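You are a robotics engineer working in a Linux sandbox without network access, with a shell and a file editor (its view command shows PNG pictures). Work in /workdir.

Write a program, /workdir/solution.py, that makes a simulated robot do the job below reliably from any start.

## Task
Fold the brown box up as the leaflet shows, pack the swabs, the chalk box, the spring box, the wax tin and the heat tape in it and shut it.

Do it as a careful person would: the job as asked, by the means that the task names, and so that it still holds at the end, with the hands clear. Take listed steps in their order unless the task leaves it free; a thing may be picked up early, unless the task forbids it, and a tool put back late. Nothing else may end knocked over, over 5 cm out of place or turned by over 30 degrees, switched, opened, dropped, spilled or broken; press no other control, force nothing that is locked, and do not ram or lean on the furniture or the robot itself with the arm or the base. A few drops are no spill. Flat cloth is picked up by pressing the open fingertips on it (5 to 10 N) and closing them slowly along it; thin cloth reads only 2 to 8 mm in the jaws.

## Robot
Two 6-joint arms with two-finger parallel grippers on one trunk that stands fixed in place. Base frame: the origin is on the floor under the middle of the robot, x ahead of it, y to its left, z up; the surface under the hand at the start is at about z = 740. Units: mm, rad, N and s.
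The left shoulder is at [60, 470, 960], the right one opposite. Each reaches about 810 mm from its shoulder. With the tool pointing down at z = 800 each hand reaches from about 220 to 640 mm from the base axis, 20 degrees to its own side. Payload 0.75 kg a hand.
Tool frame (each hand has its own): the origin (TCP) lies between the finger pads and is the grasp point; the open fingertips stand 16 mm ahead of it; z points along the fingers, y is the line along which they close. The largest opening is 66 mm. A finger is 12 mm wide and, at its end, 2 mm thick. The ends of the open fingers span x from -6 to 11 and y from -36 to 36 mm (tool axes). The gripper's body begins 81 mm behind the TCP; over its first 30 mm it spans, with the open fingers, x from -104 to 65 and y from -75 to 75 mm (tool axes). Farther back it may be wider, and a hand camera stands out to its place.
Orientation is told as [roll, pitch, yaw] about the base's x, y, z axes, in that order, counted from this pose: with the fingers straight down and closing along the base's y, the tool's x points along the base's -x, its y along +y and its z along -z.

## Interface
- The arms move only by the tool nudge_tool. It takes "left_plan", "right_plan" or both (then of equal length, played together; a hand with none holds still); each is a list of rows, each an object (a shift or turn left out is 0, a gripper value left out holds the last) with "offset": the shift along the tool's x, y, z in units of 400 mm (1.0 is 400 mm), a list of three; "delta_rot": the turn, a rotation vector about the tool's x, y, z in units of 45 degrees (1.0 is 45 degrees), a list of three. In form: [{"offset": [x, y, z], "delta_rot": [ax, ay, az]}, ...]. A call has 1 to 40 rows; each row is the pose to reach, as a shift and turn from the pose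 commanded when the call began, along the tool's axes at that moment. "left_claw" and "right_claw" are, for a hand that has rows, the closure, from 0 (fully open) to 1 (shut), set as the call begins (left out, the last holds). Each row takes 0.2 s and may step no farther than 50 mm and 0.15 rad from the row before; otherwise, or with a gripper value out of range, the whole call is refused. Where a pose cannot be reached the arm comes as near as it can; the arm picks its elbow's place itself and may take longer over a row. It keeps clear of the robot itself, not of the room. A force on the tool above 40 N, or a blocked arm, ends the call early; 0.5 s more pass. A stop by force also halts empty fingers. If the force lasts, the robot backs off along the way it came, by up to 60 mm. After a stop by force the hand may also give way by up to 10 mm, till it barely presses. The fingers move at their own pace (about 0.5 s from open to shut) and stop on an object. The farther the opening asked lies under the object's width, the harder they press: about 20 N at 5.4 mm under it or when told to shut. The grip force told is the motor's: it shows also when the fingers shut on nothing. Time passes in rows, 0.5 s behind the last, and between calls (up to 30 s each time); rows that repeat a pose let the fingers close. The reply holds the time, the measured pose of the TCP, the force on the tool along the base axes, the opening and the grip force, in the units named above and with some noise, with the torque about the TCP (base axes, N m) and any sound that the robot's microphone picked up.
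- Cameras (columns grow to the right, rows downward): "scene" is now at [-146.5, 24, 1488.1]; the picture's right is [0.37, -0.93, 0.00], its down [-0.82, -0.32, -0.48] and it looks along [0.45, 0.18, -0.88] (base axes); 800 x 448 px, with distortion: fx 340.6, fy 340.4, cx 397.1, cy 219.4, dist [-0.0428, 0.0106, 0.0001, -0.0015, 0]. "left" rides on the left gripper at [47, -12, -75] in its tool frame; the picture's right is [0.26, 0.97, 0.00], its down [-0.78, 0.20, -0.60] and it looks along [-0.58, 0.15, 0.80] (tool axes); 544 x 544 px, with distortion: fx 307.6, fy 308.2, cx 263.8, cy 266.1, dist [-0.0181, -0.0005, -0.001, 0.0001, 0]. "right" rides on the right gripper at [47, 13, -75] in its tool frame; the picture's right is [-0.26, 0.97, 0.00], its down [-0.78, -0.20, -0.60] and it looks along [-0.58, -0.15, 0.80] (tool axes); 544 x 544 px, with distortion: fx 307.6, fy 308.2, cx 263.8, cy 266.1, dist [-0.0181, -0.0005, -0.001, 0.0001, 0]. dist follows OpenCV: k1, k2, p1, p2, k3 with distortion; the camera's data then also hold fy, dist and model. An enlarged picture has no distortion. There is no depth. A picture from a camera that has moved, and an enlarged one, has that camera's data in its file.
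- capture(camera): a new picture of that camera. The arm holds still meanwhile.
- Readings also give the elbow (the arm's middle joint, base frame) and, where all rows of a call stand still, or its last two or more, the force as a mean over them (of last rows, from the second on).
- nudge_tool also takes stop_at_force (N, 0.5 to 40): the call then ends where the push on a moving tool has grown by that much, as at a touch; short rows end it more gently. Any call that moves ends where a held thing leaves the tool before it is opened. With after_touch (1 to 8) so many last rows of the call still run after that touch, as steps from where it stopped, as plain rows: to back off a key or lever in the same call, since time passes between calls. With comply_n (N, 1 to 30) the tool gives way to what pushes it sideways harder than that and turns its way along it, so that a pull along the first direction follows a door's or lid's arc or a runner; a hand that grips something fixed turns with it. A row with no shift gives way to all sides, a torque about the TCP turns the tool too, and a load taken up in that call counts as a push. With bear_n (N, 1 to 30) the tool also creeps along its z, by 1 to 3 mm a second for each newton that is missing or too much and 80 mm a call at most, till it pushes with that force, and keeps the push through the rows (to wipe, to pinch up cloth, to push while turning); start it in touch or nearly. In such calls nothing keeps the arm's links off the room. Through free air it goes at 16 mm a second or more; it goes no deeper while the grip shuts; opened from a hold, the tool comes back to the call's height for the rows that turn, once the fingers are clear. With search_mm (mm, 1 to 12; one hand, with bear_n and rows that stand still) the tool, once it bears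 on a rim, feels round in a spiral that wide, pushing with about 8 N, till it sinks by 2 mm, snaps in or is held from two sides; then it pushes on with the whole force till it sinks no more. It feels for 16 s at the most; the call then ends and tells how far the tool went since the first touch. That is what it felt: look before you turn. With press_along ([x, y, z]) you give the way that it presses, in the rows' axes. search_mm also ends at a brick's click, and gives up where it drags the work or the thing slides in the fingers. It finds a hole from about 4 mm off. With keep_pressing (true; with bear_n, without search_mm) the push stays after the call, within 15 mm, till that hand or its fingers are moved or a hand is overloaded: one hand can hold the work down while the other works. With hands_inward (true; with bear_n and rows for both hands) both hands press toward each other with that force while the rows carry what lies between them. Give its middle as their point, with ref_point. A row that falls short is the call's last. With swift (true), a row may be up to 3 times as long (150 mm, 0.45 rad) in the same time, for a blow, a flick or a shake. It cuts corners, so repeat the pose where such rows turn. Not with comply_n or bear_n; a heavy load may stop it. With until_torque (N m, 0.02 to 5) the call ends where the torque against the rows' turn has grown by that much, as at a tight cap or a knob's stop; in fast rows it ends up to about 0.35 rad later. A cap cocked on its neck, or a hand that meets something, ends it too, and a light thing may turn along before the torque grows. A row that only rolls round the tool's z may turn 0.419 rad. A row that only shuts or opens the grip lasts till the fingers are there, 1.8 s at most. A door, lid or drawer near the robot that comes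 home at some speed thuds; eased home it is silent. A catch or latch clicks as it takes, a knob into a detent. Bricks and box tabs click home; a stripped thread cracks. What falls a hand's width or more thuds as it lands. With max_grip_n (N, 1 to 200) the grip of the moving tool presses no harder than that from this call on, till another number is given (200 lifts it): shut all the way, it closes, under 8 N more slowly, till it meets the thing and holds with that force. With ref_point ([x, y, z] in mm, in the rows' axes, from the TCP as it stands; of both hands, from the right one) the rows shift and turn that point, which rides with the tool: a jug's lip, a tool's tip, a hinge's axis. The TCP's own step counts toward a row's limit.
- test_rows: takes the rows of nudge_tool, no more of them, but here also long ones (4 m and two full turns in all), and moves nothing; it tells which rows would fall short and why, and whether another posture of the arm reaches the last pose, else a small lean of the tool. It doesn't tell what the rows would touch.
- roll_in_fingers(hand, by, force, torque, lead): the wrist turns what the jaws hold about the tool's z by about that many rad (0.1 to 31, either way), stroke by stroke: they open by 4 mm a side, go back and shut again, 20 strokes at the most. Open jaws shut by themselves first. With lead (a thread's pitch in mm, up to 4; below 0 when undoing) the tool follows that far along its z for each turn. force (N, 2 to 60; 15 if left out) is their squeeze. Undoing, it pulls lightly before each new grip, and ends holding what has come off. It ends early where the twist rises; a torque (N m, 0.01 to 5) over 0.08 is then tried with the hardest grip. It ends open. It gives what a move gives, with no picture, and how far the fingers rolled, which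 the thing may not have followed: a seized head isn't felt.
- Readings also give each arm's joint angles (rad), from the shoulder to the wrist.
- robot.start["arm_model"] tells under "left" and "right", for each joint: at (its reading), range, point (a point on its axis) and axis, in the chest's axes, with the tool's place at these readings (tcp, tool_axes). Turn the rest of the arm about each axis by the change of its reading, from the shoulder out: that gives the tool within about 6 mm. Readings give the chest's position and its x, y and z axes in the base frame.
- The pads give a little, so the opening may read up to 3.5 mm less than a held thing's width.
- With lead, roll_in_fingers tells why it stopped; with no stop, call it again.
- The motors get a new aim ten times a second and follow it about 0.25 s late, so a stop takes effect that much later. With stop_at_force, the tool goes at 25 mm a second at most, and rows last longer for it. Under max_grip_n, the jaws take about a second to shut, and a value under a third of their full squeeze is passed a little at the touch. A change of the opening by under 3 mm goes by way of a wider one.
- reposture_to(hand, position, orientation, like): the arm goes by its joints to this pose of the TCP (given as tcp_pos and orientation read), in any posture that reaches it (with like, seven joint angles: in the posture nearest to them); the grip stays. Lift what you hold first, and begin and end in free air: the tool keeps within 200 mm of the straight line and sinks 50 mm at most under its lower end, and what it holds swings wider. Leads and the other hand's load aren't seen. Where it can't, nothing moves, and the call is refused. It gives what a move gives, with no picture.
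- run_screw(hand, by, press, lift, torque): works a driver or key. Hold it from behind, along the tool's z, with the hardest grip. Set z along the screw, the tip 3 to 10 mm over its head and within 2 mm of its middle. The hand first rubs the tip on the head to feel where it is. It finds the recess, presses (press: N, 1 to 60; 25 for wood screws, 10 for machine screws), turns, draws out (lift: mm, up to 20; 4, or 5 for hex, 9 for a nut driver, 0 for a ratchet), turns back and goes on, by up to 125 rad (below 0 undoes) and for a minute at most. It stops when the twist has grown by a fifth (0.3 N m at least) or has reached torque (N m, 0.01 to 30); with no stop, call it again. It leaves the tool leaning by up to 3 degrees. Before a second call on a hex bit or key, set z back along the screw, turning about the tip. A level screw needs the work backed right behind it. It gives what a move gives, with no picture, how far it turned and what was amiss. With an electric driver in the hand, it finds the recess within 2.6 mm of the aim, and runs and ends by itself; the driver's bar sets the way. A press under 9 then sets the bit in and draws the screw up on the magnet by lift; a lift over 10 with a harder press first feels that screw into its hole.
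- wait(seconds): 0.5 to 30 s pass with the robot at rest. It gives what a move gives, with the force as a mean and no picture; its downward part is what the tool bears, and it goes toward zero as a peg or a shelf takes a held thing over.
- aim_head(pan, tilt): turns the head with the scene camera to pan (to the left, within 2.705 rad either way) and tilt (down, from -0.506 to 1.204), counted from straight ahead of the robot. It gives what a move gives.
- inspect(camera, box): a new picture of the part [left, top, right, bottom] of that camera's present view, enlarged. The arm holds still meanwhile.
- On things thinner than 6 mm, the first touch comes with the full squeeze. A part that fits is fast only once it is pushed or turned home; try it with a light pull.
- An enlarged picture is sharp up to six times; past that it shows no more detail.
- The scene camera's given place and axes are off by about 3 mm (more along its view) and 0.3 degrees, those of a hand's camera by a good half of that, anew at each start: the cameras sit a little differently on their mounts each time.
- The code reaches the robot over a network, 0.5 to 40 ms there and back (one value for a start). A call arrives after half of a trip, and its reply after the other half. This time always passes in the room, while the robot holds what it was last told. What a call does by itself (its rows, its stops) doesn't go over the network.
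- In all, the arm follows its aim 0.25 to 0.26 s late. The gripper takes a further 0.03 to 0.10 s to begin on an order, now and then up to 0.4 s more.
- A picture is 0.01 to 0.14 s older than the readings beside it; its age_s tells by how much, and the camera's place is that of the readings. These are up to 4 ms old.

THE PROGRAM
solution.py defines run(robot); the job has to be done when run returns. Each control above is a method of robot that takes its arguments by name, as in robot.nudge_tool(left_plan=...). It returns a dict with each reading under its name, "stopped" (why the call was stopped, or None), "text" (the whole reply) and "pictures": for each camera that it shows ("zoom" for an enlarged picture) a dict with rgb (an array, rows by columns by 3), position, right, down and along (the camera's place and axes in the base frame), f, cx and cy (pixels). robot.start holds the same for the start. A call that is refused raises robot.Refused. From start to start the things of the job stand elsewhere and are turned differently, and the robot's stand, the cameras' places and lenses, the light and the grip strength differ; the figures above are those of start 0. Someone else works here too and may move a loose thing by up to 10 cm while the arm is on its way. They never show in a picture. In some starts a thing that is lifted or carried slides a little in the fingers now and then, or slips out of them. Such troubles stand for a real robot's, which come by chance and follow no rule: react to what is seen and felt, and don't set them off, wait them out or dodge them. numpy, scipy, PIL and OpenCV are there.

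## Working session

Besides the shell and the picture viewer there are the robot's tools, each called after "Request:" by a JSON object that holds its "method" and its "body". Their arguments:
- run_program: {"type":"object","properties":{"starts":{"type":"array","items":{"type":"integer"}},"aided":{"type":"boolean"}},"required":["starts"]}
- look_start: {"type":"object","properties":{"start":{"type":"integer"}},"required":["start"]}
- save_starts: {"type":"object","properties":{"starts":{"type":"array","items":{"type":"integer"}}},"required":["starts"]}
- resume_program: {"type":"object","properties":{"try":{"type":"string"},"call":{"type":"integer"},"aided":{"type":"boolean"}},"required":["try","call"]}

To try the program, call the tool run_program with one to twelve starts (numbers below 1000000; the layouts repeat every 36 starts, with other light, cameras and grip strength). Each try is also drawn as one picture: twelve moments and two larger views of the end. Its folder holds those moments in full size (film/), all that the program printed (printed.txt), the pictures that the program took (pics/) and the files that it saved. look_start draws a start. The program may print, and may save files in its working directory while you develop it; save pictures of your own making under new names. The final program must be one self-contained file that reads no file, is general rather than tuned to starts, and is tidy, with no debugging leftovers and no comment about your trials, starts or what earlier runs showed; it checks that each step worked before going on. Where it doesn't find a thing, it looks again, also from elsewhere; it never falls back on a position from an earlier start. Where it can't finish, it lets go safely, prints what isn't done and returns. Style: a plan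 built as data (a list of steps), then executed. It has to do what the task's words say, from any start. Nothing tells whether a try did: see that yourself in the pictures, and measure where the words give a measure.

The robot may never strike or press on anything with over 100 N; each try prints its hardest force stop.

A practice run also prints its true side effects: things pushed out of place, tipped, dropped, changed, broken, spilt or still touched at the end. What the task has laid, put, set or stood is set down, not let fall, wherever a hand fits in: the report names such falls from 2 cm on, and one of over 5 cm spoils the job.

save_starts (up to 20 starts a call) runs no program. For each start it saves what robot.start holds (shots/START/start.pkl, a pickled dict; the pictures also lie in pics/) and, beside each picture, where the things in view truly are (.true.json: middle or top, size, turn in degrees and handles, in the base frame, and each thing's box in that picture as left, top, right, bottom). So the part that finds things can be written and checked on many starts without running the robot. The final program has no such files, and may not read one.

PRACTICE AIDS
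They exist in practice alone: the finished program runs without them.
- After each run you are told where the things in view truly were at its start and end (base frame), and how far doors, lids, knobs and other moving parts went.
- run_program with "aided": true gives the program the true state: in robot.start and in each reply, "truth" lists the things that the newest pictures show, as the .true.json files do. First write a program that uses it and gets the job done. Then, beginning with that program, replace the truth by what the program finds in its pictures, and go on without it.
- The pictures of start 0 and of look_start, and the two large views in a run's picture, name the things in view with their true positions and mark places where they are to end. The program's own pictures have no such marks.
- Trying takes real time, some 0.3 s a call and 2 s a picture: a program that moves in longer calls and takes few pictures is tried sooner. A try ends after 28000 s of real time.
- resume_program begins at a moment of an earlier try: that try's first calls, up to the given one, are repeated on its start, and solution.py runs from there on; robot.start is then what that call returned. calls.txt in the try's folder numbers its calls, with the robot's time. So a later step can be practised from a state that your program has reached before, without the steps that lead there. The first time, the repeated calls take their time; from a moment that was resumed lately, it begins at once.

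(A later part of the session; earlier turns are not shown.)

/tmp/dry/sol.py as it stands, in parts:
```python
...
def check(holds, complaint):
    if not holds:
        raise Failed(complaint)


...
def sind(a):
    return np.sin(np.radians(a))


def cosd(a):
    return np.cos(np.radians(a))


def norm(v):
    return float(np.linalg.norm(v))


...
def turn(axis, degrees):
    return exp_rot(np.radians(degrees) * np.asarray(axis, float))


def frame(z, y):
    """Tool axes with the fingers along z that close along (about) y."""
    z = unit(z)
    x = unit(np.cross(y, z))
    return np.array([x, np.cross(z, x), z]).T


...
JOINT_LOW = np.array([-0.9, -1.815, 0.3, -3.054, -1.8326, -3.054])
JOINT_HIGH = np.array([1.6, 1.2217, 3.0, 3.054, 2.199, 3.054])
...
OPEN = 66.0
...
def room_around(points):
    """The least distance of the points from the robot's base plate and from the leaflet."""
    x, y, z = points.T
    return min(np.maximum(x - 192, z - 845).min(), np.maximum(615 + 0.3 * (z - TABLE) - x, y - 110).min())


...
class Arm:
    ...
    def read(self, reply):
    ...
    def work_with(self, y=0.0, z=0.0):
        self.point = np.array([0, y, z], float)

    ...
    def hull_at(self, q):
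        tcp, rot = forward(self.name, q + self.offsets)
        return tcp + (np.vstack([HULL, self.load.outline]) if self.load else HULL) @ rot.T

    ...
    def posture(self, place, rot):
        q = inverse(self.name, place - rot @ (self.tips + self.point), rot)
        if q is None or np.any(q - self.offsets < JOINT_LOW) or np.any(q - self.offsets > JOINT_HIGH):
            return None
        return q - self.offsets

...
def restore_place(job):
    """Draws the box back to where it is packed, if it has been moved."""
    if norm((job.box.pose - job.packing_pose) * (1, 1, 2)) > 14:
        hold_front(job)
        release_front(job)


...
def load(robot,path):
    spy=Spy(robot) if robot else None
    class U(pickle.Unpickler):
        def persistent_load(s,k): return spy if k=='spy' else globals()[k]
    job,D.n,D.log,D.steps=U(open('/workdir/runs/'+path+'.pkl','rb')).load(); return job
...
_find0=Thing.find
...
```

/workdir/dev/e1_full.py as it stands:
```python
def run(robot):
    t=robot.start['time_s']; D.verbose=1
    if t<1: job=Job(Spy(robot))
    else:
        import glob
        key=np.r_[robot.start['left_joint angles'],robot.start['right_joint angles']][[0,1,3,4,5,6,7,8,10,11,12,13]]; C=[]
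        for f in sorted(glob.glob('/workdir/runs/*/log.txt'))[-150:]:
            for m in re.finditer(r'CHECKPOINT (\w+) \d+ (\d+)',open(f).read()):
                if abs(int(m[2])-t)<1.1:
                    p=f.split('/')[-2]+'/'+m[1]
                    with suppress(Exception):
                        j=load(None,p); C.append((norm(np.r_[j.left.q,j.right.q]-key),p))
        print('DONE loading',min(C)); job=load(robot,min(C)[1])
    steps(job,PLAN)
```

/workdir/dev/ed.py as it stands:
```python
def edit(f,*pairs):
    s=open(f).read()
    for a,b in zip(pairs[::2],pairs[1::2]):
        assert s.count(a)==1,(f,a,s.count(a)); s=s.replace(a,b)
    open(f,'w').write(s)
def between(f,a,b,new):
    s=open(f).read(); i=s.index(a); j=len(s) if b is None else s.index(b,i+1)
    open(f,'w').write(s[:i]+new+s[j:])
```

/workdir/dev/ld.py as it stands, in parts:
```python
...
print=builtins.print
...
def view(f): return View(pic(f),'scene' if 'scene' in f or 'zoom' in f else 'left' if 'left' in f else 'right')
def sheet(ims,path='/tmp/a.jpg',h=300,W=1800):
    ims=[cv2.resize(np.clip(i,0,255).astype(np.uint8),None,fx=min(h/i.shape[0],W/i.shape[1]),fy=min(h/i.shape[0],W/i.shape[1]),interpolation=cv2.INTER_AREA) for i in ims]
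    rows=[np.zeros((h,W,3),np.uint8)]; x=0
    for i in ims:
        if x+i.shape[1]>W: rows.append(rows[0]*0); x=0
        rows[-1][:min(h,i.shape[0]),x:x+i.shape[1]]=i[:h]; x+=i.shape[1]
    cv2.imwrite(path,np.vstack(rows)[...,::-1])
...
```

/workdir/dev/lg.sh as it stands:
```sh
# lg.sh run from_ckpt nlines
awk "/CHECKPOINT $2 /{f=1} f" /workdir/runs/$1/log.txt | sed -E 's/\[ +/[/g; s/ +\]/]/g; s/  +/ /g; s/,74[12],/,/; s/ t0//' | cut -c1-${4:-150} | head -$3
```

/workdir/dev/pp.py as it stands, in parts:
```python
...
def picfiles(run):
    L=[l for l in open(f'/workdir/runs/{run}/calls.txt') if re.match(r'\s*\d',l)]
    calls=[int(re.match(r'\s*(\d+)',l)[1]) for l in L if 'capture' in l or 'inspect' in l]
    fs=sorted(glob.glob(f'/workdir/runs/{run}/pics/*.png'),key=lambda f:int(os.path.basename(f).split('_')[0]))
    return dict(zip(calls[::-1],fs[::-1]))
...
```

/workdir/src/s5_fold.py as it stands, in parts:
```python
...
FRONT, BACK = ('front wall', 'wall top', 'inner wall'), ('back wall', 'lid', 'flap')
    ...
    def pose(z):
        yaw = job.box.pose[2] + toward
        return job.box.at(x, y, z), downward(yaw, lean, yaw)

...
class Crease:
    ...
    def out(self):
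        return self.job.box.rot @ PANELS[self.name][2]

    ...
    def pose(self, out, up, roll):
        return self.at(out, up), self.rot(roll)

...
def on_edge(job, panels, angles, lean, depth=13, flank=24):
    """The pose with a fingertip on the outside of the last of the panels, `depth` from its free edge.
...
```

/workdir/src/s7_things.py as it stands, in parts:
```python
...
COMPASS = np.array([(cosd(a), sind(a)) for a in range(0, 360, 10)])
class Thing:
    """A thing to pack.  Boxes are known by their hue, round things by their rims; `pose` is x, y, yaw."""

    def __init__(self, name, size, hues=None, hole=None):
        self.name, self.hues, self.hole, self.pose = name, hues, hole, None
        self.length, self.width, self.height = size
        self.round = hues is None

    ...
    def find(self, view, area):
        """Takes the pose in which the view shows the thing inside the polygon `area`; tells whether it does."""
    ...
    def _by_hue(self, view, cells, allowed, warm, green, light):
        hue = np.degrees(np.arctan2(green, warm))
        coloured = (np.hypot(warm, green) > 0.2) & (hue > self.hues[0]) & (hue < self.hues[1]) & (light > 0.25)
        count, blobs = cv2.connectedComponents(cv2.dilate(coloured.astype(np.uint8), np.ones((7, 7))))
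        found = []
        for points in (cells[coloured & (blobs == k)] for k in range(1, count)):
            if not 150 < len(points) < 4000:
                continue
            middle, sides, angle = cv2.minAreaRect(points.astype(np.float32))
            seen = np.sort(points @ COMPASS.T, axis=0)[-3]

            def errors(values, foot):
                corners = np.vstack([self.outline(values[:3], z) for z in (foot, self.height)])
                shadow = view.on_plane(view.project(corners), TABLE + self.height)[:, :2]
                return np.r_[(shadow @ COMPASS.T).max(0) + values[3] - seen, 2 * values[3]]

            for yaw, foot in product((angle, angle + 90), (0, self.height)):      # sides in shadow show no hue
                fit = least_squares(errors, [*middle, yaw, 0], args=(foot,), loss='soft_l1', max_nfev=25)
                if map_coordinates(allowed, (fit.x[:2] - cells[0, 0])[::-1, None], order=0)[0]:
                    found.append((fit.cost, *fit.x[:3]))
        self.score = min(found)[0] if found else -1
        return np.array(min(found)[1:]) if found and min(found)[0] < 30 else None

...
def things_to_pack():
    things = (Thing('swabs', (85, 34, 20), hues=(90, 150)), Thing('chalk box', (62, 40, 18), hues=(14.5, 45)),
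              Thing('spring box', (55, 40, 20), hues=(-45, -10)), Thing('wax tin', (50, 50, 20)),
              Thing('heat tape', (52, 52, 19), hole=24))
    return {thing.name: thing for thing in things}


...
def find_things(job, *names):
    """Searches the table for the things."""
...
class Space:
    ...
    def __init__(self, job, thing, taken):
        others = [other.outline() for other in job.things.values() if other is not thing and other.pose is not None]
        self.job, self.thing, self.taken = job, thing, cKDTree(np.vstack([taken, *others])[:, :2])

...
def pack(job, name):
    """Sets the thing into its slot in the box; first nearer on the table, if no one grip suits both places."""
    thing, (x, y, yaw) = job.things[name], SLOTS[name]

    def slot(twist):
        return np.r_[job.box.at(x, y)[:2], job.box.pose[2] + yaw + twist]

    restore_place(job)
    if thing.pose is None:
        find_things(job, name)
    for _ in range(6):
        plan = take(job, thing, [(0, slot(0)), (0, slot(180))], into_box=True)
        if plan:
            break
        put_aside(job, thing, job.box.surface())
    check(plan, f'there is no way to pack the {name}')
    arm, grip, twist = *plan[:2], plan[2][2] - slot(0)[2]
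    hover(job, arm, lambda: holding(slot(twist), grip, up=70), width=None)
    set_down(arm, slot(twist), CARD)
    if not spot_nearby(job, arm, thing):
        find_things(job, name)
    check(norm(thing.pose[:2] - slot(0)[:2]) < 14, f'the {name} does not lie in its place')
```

```bash
cd /workdir/dev; python -c "
from ld import *
ims=[]
for f in ('477_left','478_zoom','489_left'):
    v=view('/workdir/runs/079_start2/pics/'+f+'.png')
    hue=np.degrees(np.arctan2(v.green,v.warm)); sat=np.hypot(v.warm,v.green)
    m=(sat>.2)&(hue>14.5)&(hue<45)&(v.light>.25)
    im=v.rgb.copy(); im[m]=(0,0,255); ims+=[v.rgb,im]
    print(f,'card hue',np.percentile(hue[v.card],[5,50,95,99]),'sat',np.percentile(sat[v.card],[5,50,95,99])*100,'mask hue',np.percentile(hue[m],[5,25,50,75,95]),'sat',np.percentile(sat[m],[5,25,50,75,95])*100)
sheet(ims,h=330,W=1500)
"
```

```text
477_left card hue [ 4.9  6.7  8.2 12.1] sat [40.4 45.7 66.9 69.3] mask hue [16.2 18.7 19.4 20.2 23.2] sat [ 32.2  86.9 115.6 131.1 141.5]
478_zoom card hue [5.4 7.1 8.1 8.8] sat [45.8 48.8 60.  63.8] mask hue [15.2 17.6 19.2 19.7 35.2] sat [ 33.9  42.4  96.8 123.3 146.7]
489_left card hue [ 5.2  6.7  8.2 10.9] sat [33.2 48.8 62.6 66.1] mask hue [15.2 16.8 18.4 19.3 34.1] sat [ 29.9  40.4  79.8 103.7 127.8]
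```

View /tmp/a.jpg

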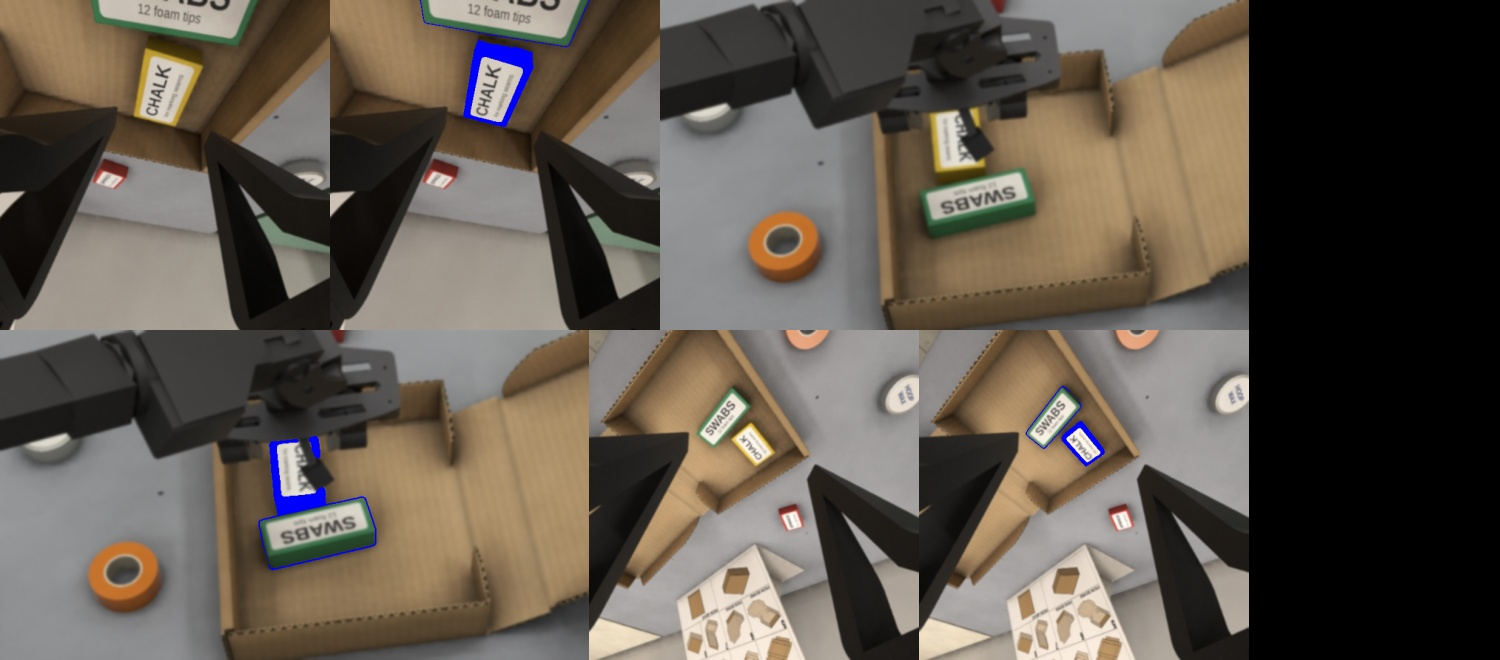

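```bash
cd /workdir/dev; python - <<'E'
from ed import *
edit('/workdir/src/s7_things.py','''    def __init__(self, name, size, hues=None, hole=None):
        self.name, self.hues, self.hole, self.pose = name, hues, hole, None
''','''    def __init__(self, name, size, hues=None, chroma=0.2, hole=None):
        self.name, self.hues, self.chroma, self.hole, self.pose = name, hues, chroma, hole, None
''','(np.hypot(warm, green) > 0.2) & (hue','(np.hypot(warm, green) > self.chroma) & (hue',
'''    things = (Thing('swabs', (85, 34, 20), hues=(90, 150)), Thing('chalk box', (62, 40, 18), hues=(14.5, 45)),
              Thing('spring box', (55, 40, 20), hues=(-45, -10)), Thing('wax tin', (50, 50, 20)),
''','''    things = (Thing('swabs', (85, 34, 20), hues=(90, 150)),
              Thing('chalk box', (62, 40, 18), hues=(14.5, 45), chroma=0.55),
              Thing('spring box', (55, 40, 20), hues=(-45, -10)),
              Thing('wax tin', (50, 50, 20)),
''','''    restore_place(job)
    if thing.pose is None:
        find_things(job, name)
''','''    def in_place():
        return norm(thing.pose[:2] - slot(0)[:2]) < 14

    restore_place(job)
    if thing.pose is None or in_place():
        find_things(job, name)
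    if in_place():
        return
''','''check(norm(thing.pose[:2] - slot(0)[:2]) < 14, f''','''check(in_place(), f''')
E
ls ../shots | tr '\n' ' '; cat > t4.py <<'E'
from ld import *
# all logged finds of the chalk box: picture lookup by order
for run in sorted(glob.glob('/workdir/runs/07[3-9]*')):
    log=open(run+'/log.txt').read()
    if 'CHECKPOINT c1 ' not in log: continue
    calls=[l.split() for l in open(run+'/calls.txt') if l[0].isdigit()]
    nums=[int(c[0]) for c in calls if c[3] in('capture','inspect')]
    P=sorted(glob.glob(run+'/pics/*.png')); P=[p for p in P if '/000_' not in p]
    if len(P)!=len(nums): print(run,len(P),len(nums)); continue
    at=dict(zip(nums,P)); out=[]
    for m in re.finditer(r'^(\d+) find chalk box (\w+) .*\(\[([-\d.]+), ([-\d.]+)',log,re.M):
        v=view(at[int(m[1])]); T=np.array([float(m[3]),float(m[4])]); s=m[2][0]
        for c in (.2,.55):
            t=things_to_pack()['chalk box']; t.chroma=c; r=t.find(v,T+120*COMPASS); s+=' %.0f'%t.score
            if r and c==.2: p0=t.pose
            elif r and p0 is not None: s+=' d%.1f'%norm(t.pose-p0)
            elif c==.2: p0=None
        out.append(s)
        if len(out)>9: break
    print(run[-12:],' | '.join(out))
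E
python t4.py
```

```text
0 1 10 11 12 13 14 15 16 17 18 19 2 20 21 22 23 24 25 26 27 28 29 3 30 31 32 33 34 35 4 5 6 7 8 9 0 find chalk box scene [293.9 214.5  11.2] 8.08 None
0 find chalk box scene [293.4 214.2  11.1] 11.66 None
0 find chalk box scene [293.9 214.4  10.9] 8.01 None
0 find chalk box scene [293.4 214.2  11.1] 11.84 None
0 find chalk box scene [294.  214.6  11.1] 7.40 None
0 find chalk box scene [293.5 214.3  11.1] 11.75 None
s/073_start0 s 8 12 d0.6 | s 8 12 d0.5 | s 7 12 d0.6
0 find chalk box scene [537.7 207.2  57.6] 4.88 None
0 find chalk box scene [537.5 207.1  58. ] 10.85 None
0 find chalk box scene [537.8 207.2  57.6] 4.71 None
0 find chalk box scene [537.5 207.1  57.9] 10.54 None
0 find chalk box scene [537.8 207.1  57.5] 5.16 None
0 find chalk box scene [537.5 207.1  57.9] 10.93 None
/073_start22 s 5 11 d0.5 | s 5 11 d0.4 | s 5 11 d0.5
0 find chalk box scene [385.4 276.9  64.4] 3.36 None
0 find chalk box scene [385.1 276.6  64.6] 8.07 None
0 find chalk box scene [385.7 277.   64.5] 4.67 None
0 find chalk box scene [385.1 276.6  64.6] 8.04 None
/073_start23 s 3 8 d0.5 | s 5 8 d0.7
0 find chalk box scene [434.3 192.5 -47.9] 8.39 None
0 find chalk box scene False 98.37 None
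0 find chalk box scene [434.4 192.5 -47.7] 8.69 None
0 find chalk box scene False 97.77 None
0 find chalk box scene [434.1 192.5 -47.9] 7.45 None
0 find chalk box scene False 97.79 None
/073_start26 s 8 98 | s 9 98 | s 7 98
0 find chalk box scene [270.1 243.7 -83.5] 10.84 None
0 find chalk box scene [269.6 243.3 -83.5] 10.90 None
0 find chalk box scene [269.9 243.5 -83.8] 6.80 None
0 find chalk box scene [269.6 243.4 -83.6] 10.26 None
s/073_start3 s 11 11 d0.7 | s 7 10 d0.4
0 find chalk box scene [530.3  67.2  67. ] 7.43 None
0 find chalk box scene [529.6  67.2  67.2] 11.83 None
0 find chalk box left [528.   67.9  69.5] 11.84 None
0 find chalk box left [528.1  68.1  71.1] 13.30 None
0 find chalk box scene [451.4 195.6  61.3] 4.51 None
0 find chalk box scene [451.  195.5  61.7] 7.60 None
s/073_start6 s 7 12 d0.7 | l 12 13 d1.6 | s 5 8 d0.6
0 find chalk box scene [537.6 207.3  57.5] 5.16 None
0 find chalk box scene [537.2 207.1  57.8] 9.64 None
0 find chalk box scene [537.5 207.2  57.5] 4.51 None
0 find chalk box scene [537.3 207.1  57.9] 10.99 None
0 find chalk box left [532.8 212.4  56.9] 8.43 None
0 find chalk box left [533.  212.5  57.2] 10.73 None
0 find chalk box left [467.9  -5.2   2.8] 7.36 None
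0 find chalk box left [467.9  -5.2   2.8] 7.36 None
/074_start22 s 5 10 d0.4 | s 5 11 d0.4 | l 8 11 d0.4 | l 7 7 d0.0
0 find chalk box scene [385.4 276.9  64.3] 4.01 None
0 find chalk box scene [385.  276.7  64.8] 8.00 None
0 find chalk box scene [385.6 276.9  64.6] 4.51 None
0 find chalk box scene [385.1 276.6  64.7] 8.00 None
/074_start23 s 4 8 d0.7 | s 5 8 d0.6
0 find chalk box scene [270.2 244.  -83.3] 10.46 None
0 find chalk box scene [269.6 243.4 -83.5] 10.79 None
0 find chalk box scene [270.  243.5 -83.9] 5.64 None
0 find chalk box scene [269.6 243.4 -83.6] 10.36 None
s/074_start3 s 10 11 d0.8 | s 6 10 d0.5
0 find chalk box scene [530.5  67.3  67. ] 8.38 None
0 find chalk box scene [529.7  67.3  67.2] 11.06 None
0 find chalk box left [527.9  68.9  71. ] 10.89 None
0 find chalk box left [528.1  69.   69.4] 14.23 None
0 find chalk box scene [450.8 196.6  61.4] 6.27 None
0 find chalk box scene [450.4 196.5  61.9] 8.82 None
0 find chalk box left [448.3 195.2  61.2] 5.45 None
0 find chalk box left [448.2 195.3  61.3] 7.03 None
0 find chalk box left [467.6 239.2  59.5] 6.06 None
0 find chalk box left [467.6 239.6  59.4] 6.61 None
0 find chalk box left [468.3 237.   59.3] 6.29 None
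0 find chalk box left [468.5 237.3  61. ] 6.98 None
0 find chalk box left [467.  239.2  58.9] 5.19 None
0 find chalk box left [467.  239.4  59.1] 7.39 None
0 find chalk box left [469.1 238.8  61.3] 4.09 None
0 find chalk box left [469.  239.   61.4] 6.33 None
0 find chalk box left [468.  238.2  60.5] 5.71 None
0 find chalk box left [468.1 238.7  60.7] 7.38 None
0 find chalk box left [466.9 238.9  59.1] 4.81 None
0 find chalk box left [467.  239.   60.6] 7.94 None
s/074_start6 s 8 11 d0.8 | l 11 14 d1.6 | s 6 9 d0.6 | l 5 7 d0.1 | l 6 7 d0.4 | l 6 7 d1.7 | l 5 7 d0.3 | l 4 6 d0.2 | l 6 7 d0.5 | l 5 8 d1.6
0 find chalk box scene [294.  214.5  11.2] 8.37 None
0 find chalk box scene [293.4 214.2  11.1] 11.66 None
0 find chalk box scene [294.1 214.8  11. ] 9.37 None
0 find chalk box scene [293.5 214.3  11.1] 11.70 None
s/079_start0 s 8 12 d0.6 | s 9 12 d0.9
0 find chalk box scene [495.4  68.3   1.5] 10.31 None
0 find chalk box scene [494.8  68.2   1.8] 15.49 None
0 find chalk box left [491.8  66.9   1. ] 7.11 None
0 find chalk box left [491.5  66.9  -0.3] 8.47 None
0 find chalk box left False 71.51 None
0 find chalk box left False 75.19 None
0 find chalk box scene [445.5  33.3   0.6] 8.23 None
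0 find chalk box scene [445.2  33.    1.1] 10.44 None
0 find chalk box left [443.2  33.2   0.4] 5.98 None
0 find chalk box left [442.8  33.    0.7] 7.42 None
0 find chalk box scene [520.7 270.8 -24.4] 4.90 None
0 find chalk box scene [520.  270.5 -24.9] 12.41 None
0 find chalk box left [516.  270.1 -24.4] 7.18 None
0 find chalk box left [515.7 269.7 -24.6] 10.90 None
0 find chalk box left [426.9   0.4  -0.8] 2.96 None
0 find chalk box left [426.9   0.4  -0.8] 2.96 None
0 find chalk box scene False 98.81 None
0 find chalk box scene False 75.71 None
0 find chalk box scene False 167.43 None
0 find chalk box scene [431.6  -0.7  -1.1] 16.31 None
s/079_start1 s 10 15 d0.7 | l 7 8 d1.3 | l 72 75 | s 8 10 d0.6 | l 6 7 d0.5 | s 5 12 d0.9 | l 7 11 d0.6 | l 3 3 d0.0 | s 99 76 | s 167 16
0 find chalk box scene [495.7  23.9 -38.4] 6.17 None
0 find chalk box scene [494.6  23.7 -38.7] 11.65 None
0 find chalk box left [491.6  16.6 -41. ] 3.91 None
0 find chalk box left [490.7  16.9 -40.9] 2.71 None
0 find chalk box scene [406.5 199.8 -38.3] 6.12 None
0 find chalk box scene [405.8 199.4 -38.3] 10.56 None
0 find chalk box left [400.7 192.9 -41.9] 3.29 None
0 find chalk box left [400.  193.3 -41.7] 3.93 None
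0 find chalk box left False 196.33 None
0 find chalk box left [440.  -12.5  -2.8] 9.37 None
0 find chalk box scene False 208.32 None
0 find chalk box scene False 106.66 None
0 find chalk box scene False 169.99 None
0 find chalk box scene [440.1  -4.4  -1.3] 15.20 None
0 find chalk box scene False 169.95 None
0 find chalk box scene [440.2  -4.6  -1.1] 14.97 None
0 find chalk box left False -1.00 None
0 find chalk box left False -1.00 None
0 find chalk box left False 43.28 None
0 find chalk box left False 47.40 None
s/079_start2 s 6 12 d1.1 | l 4 3 d0.9 | s 6 11 d0.8 | l 3 4 d0.8 | l 196 9 | s 208 107 | s 170 15 | s 170 15 | l -1 -1 | l 43 47
0 find chalk box scene [609.2 120.4  84. ] 7.23 None
0 find chalk box scene False 88.83 None
0 find chalk box left [616.  124.3  85.1] 3.91 None
0 find chalk box left [615.2 124.6  85.3] 6.46 None
0 find chalk box scene [560.3 213.6  85.3] 8.85 None
0 find chalk box scene [559.2 213.1  85.5] 12.81 None
0 find chalk box left [567.2 215.3  84.9] 2.90 None
0 find chalk box left [567.1 216.1  84.9] 4.80 None
0 find chalk box left False 194.46 None
0 find chalk box left [433.5 -15.2  -0.8] 3.04 None
0 find chalk box scene False 242.28 None
0 find chalk box scene False 125.16 None
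0 find chalk box scene False 179.51 None
0 find chalk box scene [428.6 -16.3  -0.7] 11.18 None
0 find chalk box scene False 176.62 None
0 find chalk box scene [428.4 -16.4  -0.5] 12.90 None
0 find chalk box left False -1.00 None
0 find chalk box left False -1.00 None
0 find chalk box left [431.2 -21.   -1. ] 15.40 None
0 find chalk box left [431.5 -20.8  -1.4] 21.82 None
s/079_start4 s 7 89 | l 4 6 d0.9 | s 9 13 d1.2 | l 3 5 d0.8 | l 194 3 | s 242 125 | s 180 11 | s 177 13 | l -1 -1 | l 15 22 d0.5
0 find chalk box scene [495.5 310.4  -2. ] 4.16 None
0 find chalk box scene [495.2 310.3  -2.8] 9.02 None
0 find chalk box scene [495.5 310.4  -2. ] 4.16 None
0 find chalk box scene [495.2 310.3  -2.7] 9.00 None
0 find chalk box left [486.2 312.9  -4.3] 4.04 None
0 find chalk box left [485.9 312.8  -4.6] 7.45 None
0 find chalk box left False 186.39 None
0 find chalk box left [439.3  -2.6  -2. ] 6.58 None
0 find chalk box scene False 203.14 None
0 find chalk box scene False 48.57 None
0 find chalk box scene False 176.13 None
0 find chalk box scene [452.   -5.    3.6] 9.58 None
0 find chalk box scene False 175.71 None
0 find chalk box scene [451.8  -5.    3.3] 8.95 None
0 find chalk box left False -1.00 None
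0 find chalk box left False -1.00 None
0 find chalk box left False 33.79 None
0 find chalk box left False 39.18 None
0 find chalk box left [431.8 -14.3  -2.4] 6.70 None
0 find chalk box left [431.8 -14.3  -2.4] 6.70 None
s/079_start5 s 4 9 d0.8 | s 4 9 d0.7 | l 4 7 d0.5 | l 186 7 | s 203 49 | s 176 10 | s 176 9 | l -1 -1 | l 34 39 | l 7 7 d0.0
0 find chalk box scene [406.8 -69.2  36.6] 5.62 None
0 find chalk box scene [406.3 -69.1  36.9] 12.06 None
0 find chalk box left [408.5 -62.7  35.1] 8.58 None
0 find chalk box left [408.6 -62.9  35.2] 8.63 None
0 find chalk box scene [350.7  19.7  36.5] 7.51 None
0 find chalk box scene [349.9  19.6  36.8] 10.71 None
0 find chalk box scene [350.6  19.7  36.2] 5.75 None
0 find chalk box scene [349.9  19.6  36.8] 11.23 None
0 find chalk box left [345.1  21.   33.6] 3.63 None
0 find chalk box left [345.4  21.3  33.8] 5.00 None
0 find chalk box scene [567.8 175.  -29.1] 6.65 None
0 find chalk box scene [567.1 174.7 -29.6] 15.46 None
0 find chalk box left [567.5 180.3 -32. ] 7.19 None
0 find chalk box left [566.9 180.5 -31.8] 9.30 None
0 find chalk box left False 183.33 None
0 find chalk box left [439.2  -1.9  -2.7] 12.25 None
0 find chalk box scene False 175.19 None
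0 find chalk box scene False 55.17 None
0 find chalk box scene False 173.34 None
0 find chalk box scene [443.3  -8.1   1.8] 14.83 None
s/079_start7 s 6 12 d0.6 | l 9 9 d0.3 | s 8 11 d0.9 | s 6 11 d0.9 | l 4 5 d0.4 | s 7 15 d0.8 | l 7 9 d0.6 | l 183 12 | s 175 55 | s 173 15
```

```bash
cd /workdir; sh dev/lg.sh 079_start4 c25 14 170 | grep -v "park+\|draw_back"; cd dev; cat > t5.py <<'E'
from ld import *
job=load(None,'079_start4/c25'); arm=job.right; print(job.box.pose,job.packing_pose,np.degrees(arm.offsets),{k:round(job.box.angles[k]) for k in BACK})
arm.work_with(-OPEN/2)
for back,lid in((27,-2),(30,2),(34,2),(22,0)):
    inward,start=job.box.rot[:,0],back+lid
    def on_lid(total, aside, tilt):
        bend = max(total - 90, lid + np.clip((total - start) / 3, 0, max(0, 20 - lid)))
        place, rot = on_edge(job, BACK[:2], (total - bend, bend), np.clip(104 - total, 42, 40 + total), 40, 15)
        across = job.box.rot @ (-cosd(tilt), sind(tilt) * sind(total), sind(tilt) * cosd(total))
        return place - aside * inward, frame(rot[:, 2] - across * (across @ rot[:, 2]), across)
    way = [on_lid(total, 66, np.interp(total, (45, 95), (0, 27))) for total in np.linspace(start - 8, max(start, 100), 14)]
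    way=[(way[0][0] - 80 * way[0][1][:, 2], way[0][1])]+way
    print(back,lid)
    for p in way[:4]:
        q=arm.posture(*p); print('  ',p[0],None if q is None else np.round(q,2).tolist())
E
python t5.py
```

```text
CHECKPOINT c25 449 784 B377,-50,-1 nS=90 fS=89 FW=89 BW=27 WT=86 IW=93 nF=90 fF=90 nB=90
450 788 hover+3 l e [0.1 -0.8 1.5] z101.5 w 65.8 F [10 -9 -6] B377,-50,-1 
452 788 track [381.8 -47.4 -0.2] bw=25/nan l=0/nan [345 23] [88 3] | B377,-50,-1 
453 790 shut_lid+19 l e [-2. 1. -1.7] z56.3 w 65.8 F [-6 8 5] B377,-50,-1 
454 791 shut_lid+19 l e [1.1 -1.8 1.4] z59.4 w 65.8 F [-5 4 4] B377,-50,-1 
455 792 shut_lid+19 l e [1.1 -1.2 0.7] z58.7 w 65.8 F [3 -1 2] B377,-50,-1 
456 794 shut_lid+19 l e [-1.4 0.2 0.1] z53.1 w 65.8 F [2 -1 21] B377,-49,-1 WT=88 IW=91
457 795 shut_lid+19 l e [-0.2 0. -0.3] z52.8 w 65.8 F [1 -2 21] B377,-49,-1 WT=90 IW=89
458 796 shut_lid+20 l e [-0.3 -0. -0.2] z52.9 w 65.8 F [-2 1 14] B377,-49,-1 
459 800 shut_lid+24 r e [0.4 -0.5 0.3] z83.5 w 66.1 F [3 -2 3] B377,-49,-1 
Could not shut the lid: the right hand cannot reach [315. -351. 789.].
[380.3 -46.2  -0.6] [378. -38.   0.] [ 0.5 -0.1  0.1 -0.3 -2.   5.2] {'back wall': 26, 'lid': 0, 'flap': 99}
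27 -2
   [ 310.5 -403.1  823. ] [-0.49, 0.3, 2.51, 0.95, 1.2, -2.91]
   [ 311.2 -336.   779.4] None
   [ 311.4 -324.   806.7] None
   [ 311.5 -310.4  832.1] None
30 2
   [ 310.6 -396.   841.3] [-0.51, 0.33, 2.5, 0.98, 1.32, -2.94]
   [ 311.4 -324.1  806.3] None
   [ 311.5 -311.2  830.6] None
   [ 311.6 -299.9  848.8] [-0.15, 0.33, 2.59, 1.37, 1.26, -3.0]
34 2
   [ 310.6 -389.6  853. ] [-0.51, 0.34, 2.5, 1.0, 1.38, -2.95]
   [ 311.4 -315.5  823. ] None
   [ 311.6 -303.3  843.7] None
   [ 311.7 -293.2  858.1] [-0.09, 0.23, 2.6, 1.37, 1.21, -2.89]
22 0
   [ 310.5 -406.   811.8] [-0.48, 0.31, 2.52, 0.95, 1.14, -2.91]
   [ 311.2 -341.3  764.8] None
   [ 311.3 -330.1  793.4] None
   [ 311.4 -317.1  820. ] None
```

```bash
cd /workdir/dev; python - <<'E'
from ed import *
edit('/workdir/src/s7_things.py','''    def __init__(self, name, size, hues=None, chroma=0.2, hole=None):
        self.name, self.hues, self.chroma, self.hole, self.pose = name, hues, chroma, hole, None
''','''    def __init__(self, name, size, hues=None, hole=None):
        self.name, self.hues, self.hole, self.pose = name, hues, hole, None
''','''        hue = np.degrees(np.arctan2(green, warm))
        coloured = (np.hypot(warm, green) > self.chroma) & (hue > self.hues[0]) & (hue < self.hues[1]) & (light > 0.25)
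''','''        hue = np.where((np.hypot(warm, green) > 0.2) & (light > 0.2), np.degrees(np.arctan2(green, warm)), -180)
        fringe = cv2.dilate(hue, np.ones((7, 7))) > self.hues[1] + 15      # brown blurs into green by way of yellow
        coloured = (hue > self.hues[0]) & (hue < self.hues[1]) & (light > 0.25) & ~fringe
''',''', hues=(14.5, 45), chroma=0.55)''',''', hues=(14.5, 45))''')
E
cat > t4.py <<'E'
from ld import *
import ld
for run in sorted(glob.glob('/workdir/runs/'+sys.argv[1]+'*')):
    log=open(run+'/log.txt').read()
    if 'CHECKPOINT c1 ' not in log: continue
    calls=[l.split() for l in open(run+'/calls.txt') if l[0].isdigit()]
    nums=[int(c[0]) for c in calls if c[3] in('capture','inspect')]
    P=sorted(glob.glob(run+'/pics/*.png')); P=[p for p in P if '/000_' not in p]
    if len(P)!=len(nums): print(run,len(P),len(nums)); continue
    at=dict(zip(nums,P)); out=[]; n=0
    for m in re.finditer(r'^(\d+) find (chalk box|swabs|spring box) (\w+) .* ([-\d.]+) \(\[([-\d.]+), ([-\d.]+)',log,re.M):
        v=view(at[int(m[1])]); T=np.array([float(m[5]),float(m[6])]); n+=1
        t=things_to_pack()[m[2]]; r=ld._find0(t,v,T+120*COMPASS)
        if not r or t.score>16: out.append('%s %s%s %.0f>%.0f'%(at[int(m[1])].split('/')[-1][:3],m[2][:2],m[3][0].upper(),float(m[4]),t.score))
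        if len(out)>7: break
    print(run[-12:],n,' | '.join(out))
E
python t4.py '07[3-9]'
```

```text
s/073_start0 11 
/073_start22 13 092 spL 4>19
/073_start23 6 
/073_start26 13 121 spR 7>18
s/073_start3 6 
s/073_start6 7 
/074_start22 24 089 spL 3>19 | 576 spL 4>21 | 601 spS 49>16 | 604 spS 46>16 | 605 spS 35>22 | 607 spL -1>-1 | 609 spL -1>-1
/074_start23 6 
s/074_start3 6 
s/074_start6 33 
s/079_start0 8 
s/079_start1 22 086 chL 73>72 | 458 chS 125>74 | 461 chS 169>22 | 462 chS 172>23 | 465 chL -1>-1 | 467 chL 25>27 | 482 spL 4>17
s/079_start2 21 478 chS 110>58 | 482 chS 170>21 | 483 chS 171>20 | 485 chL -1>-1 | 487 chL 42>43 | 499 chS 170>23 | 502 chS 172>21 | 503 chS 171>20
s/079_start4 16 448 chS 243>116 | 454 chL -1>-1
s/079_start5 19 466 chS 176>42 | 472 chL -1>-1 | 474 chL 36>34
s/079_start7 27 104 spR 5>17 | 483 chS 176>16 | 487 chS 172>19 | 488 chS 176>17 | 490 chL -1>-1 | 492 chL 28>30
```

```bash
cd /workdir/dev; cat > t5.py <<'E'
from ld import *
job=load(None,'079_start4/c25'); arm=job.right
arm.work_with(-OPEN/2); JOINT_LOW[5]=-9; JOINT_HIGH[5]=9
back,lid=25,0
for yaw,t0,l0 in((0,0,40),(0,10,40),(0,20,40),(0,-10,40),(10,0,40),(-10,0,40),(0,0,25)):
    inward,start=job.box.rot[:,0],back+lid
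    def on_lid(total, aside, tilt):
        bend = max(total - 90, lid + np.clip((total - start) / 3, 0, max(0, 20 - lid)))
        place, rot = on_edge(job, BACK[:2], (total - bend, bend), np.clip(104 - total, 42, l0 + total), 40, 15)
        rot=turn(Z,yaw)@rot
        across = job.box.rot @ (-cosd(tilt), sind(tilt) * sind(total), sind(tilt) * cosd(total))
        return place - aside * inward, frame(rot[:, 2] - across * (across @ rot[:, 2]), across)
    way = [on_lid(total, 66, np.interp(total, (45, 95), (t0, 27))) for total in np.linspace(start - 8, max(start, 100), 14)]
    way=[(way[0][0] - 80 * way[0][1][:, 2], way[0][1])]+way+[on_lid(total, aside, 27) for total, aside in ((112, 56), (130, 41), (146, 41))]+[on_lid(t,48,-6) for t in (147,164,180)]
    Q=np.array([arm.posture(*p) for p in way])
    print(yaw,t0,l0,'q6',np.round(np.degrees(Q[:,5])%-360).astype(int),'low',min(arm.hull_at(q)[:,2].min() for q in Q).round()-740,'room',min(room_around(arm.hull_at(q)) for q in Q).round())
E
python t5.py; python - <<'E'
from ld import *
for f in sorted(glob.glob('/workdir/runs/07[3-9]*/c1.pkl')):
    j=load(None,f[14:-4]); print(f[14:-7],np.degrees(j.left.offsets)[3:],np.degrees(j.right.offsets)[3:],end=' | ')
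E
```

```text
0 0 40 q6 [-167 -179 -178 -177 -171 -160 -144 -126 -104  -94  -83  -70  -53  -27   -9 -346 -304  -76  -91  -95 -103] low 34.0 room 10.0
0 10 40 q6 [-154 -165 -166 -168 -162 -150 -135 -117  -96  -86  -76  -63  -48  -26   -9 -346 -304  -76  -91  -95 -103] low 34.0 room 10.0
0 20 40 q6 [-143 -152 -154 -157 -151 -139 -124 -106  -86  -77  -67  -56  -42  -25   -9 -346 -304  -76  -91  -95 -103] low 34.0 room 20.0
0 -10 40 q6 [-181 -194 -190 -186 -179 -168 -153 -134 -112 -101  -90  -77  -58  -29   -9 -346 -304  -76  -91  -95 -103] low 23.0 room 1.0
10 0 40 q6 [-167 -179 -177 -177 -171 -159 -143 -123 -101  -90  -78  -64  -46  -23   -8 -350 -313  -76  -90  -93 -100] low 35.0 room 10.0
-10 0 40 q6 [-167 -179 -177 -177 -171 -159 -144 -126 -106  -96  -86  -75  -58  -32  -10 -343 -304  -84  -90  -95 -103] low 35.0 room 10.0
0 0 25 q6 [-151 -166 -165 -165 -165 -160 -144 -126 -104  -94  -83  -70  -53  -27   -9 -346 -304  -76  -91  -95 -103] low 30.0 room 10.0
073_start0 [-4.5  0.8  0.5] [-5.1 -0.6  5.3] | 073_start22 [-2.9 -2.2  2.6] [ 2.1  1.  -2.6] | 073_start23 [-0.2  0.7  3.2] [-2.3  1.9 -1.7] | 073_start26 [-6.9  1.4  0.6] [ 3.1  0.7 -2.4] | 073_start3 [ 1.4  2.6 -4.7] [1.9 1.1 2.9] | 073_start6 [ 3.   3.4 -3.1] [0.1 0.4 1.7] | 074_start22 [-2.9 -2.2  2.6] [ 2.1  1.1 -2.5] | 074_start23 [-0.3  0.6  3.1] [-2.3  2.  -1.7] | 074_start3 [ 1.5  2.5 -4.7] [1.9 1.2 2.9] | 074_start6 [ 3.   3.6 -3.1] [0.  0.6 1.7] | 079_start0 [-4.5  0.8  0.6] [-5.1 -0.5  5.3] | 079_start1 [-1.1 -1.6  1.2] [-2.3 -0.3 -2.7] | 079_start2 [ 2.3  1.2 -0.3] [ 2.7 -1.1 -1.7] | 079_start4 [-0.9 -0.2  0.1] [-0.3 -2.   5.2] | 079_start5 [-1.8 -0.2  4.7] [-2.3  3.4 -2. ] | 079_start7 [-1.5 -0.8  2.8] [ 2.   0.7 -1.8] | 
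```

```bash
cd /workdir/dev; python - <<'E'
from ed import *
edit('/workdir/src/s7_things.py','self.hues[1] + 15','self.hues[1] + 30')
edit('/workdir/src/s6_lid.py','(45, 95), (0, 27)','(45, 95), (18, 27)')
E
python t4.py '079'; cd ..; sh mk.sh
```

```text
s/079_start0 8 
s/079_start1 22 086 chL 73>72 | 458 chS 125>74 | 461 chS 169>22 | 462 chS 172>23 | 465 chL -1>-1 | 467 chL 25>27
s/079_start2 21 478 chS 110>57 | 482 chS 170>21 | 483 chS 171>22 | 485 chL -1>-1 | 487 chL 42>43 | 499 chS 170>22 | 502 chS 172>21 | 503 chS 171>22
s/079_start4 16 448 chS 243>116 | 454 chL -1>-1
s/079_start5 19 466 chS 176>42 | 472 chL -1>-1 | 474 chL 36>34
s/079_start7 27 104 spR 5>17 | 483 chS 176>16 | 490 chL -1>-1 | 492 chL 28>30
```

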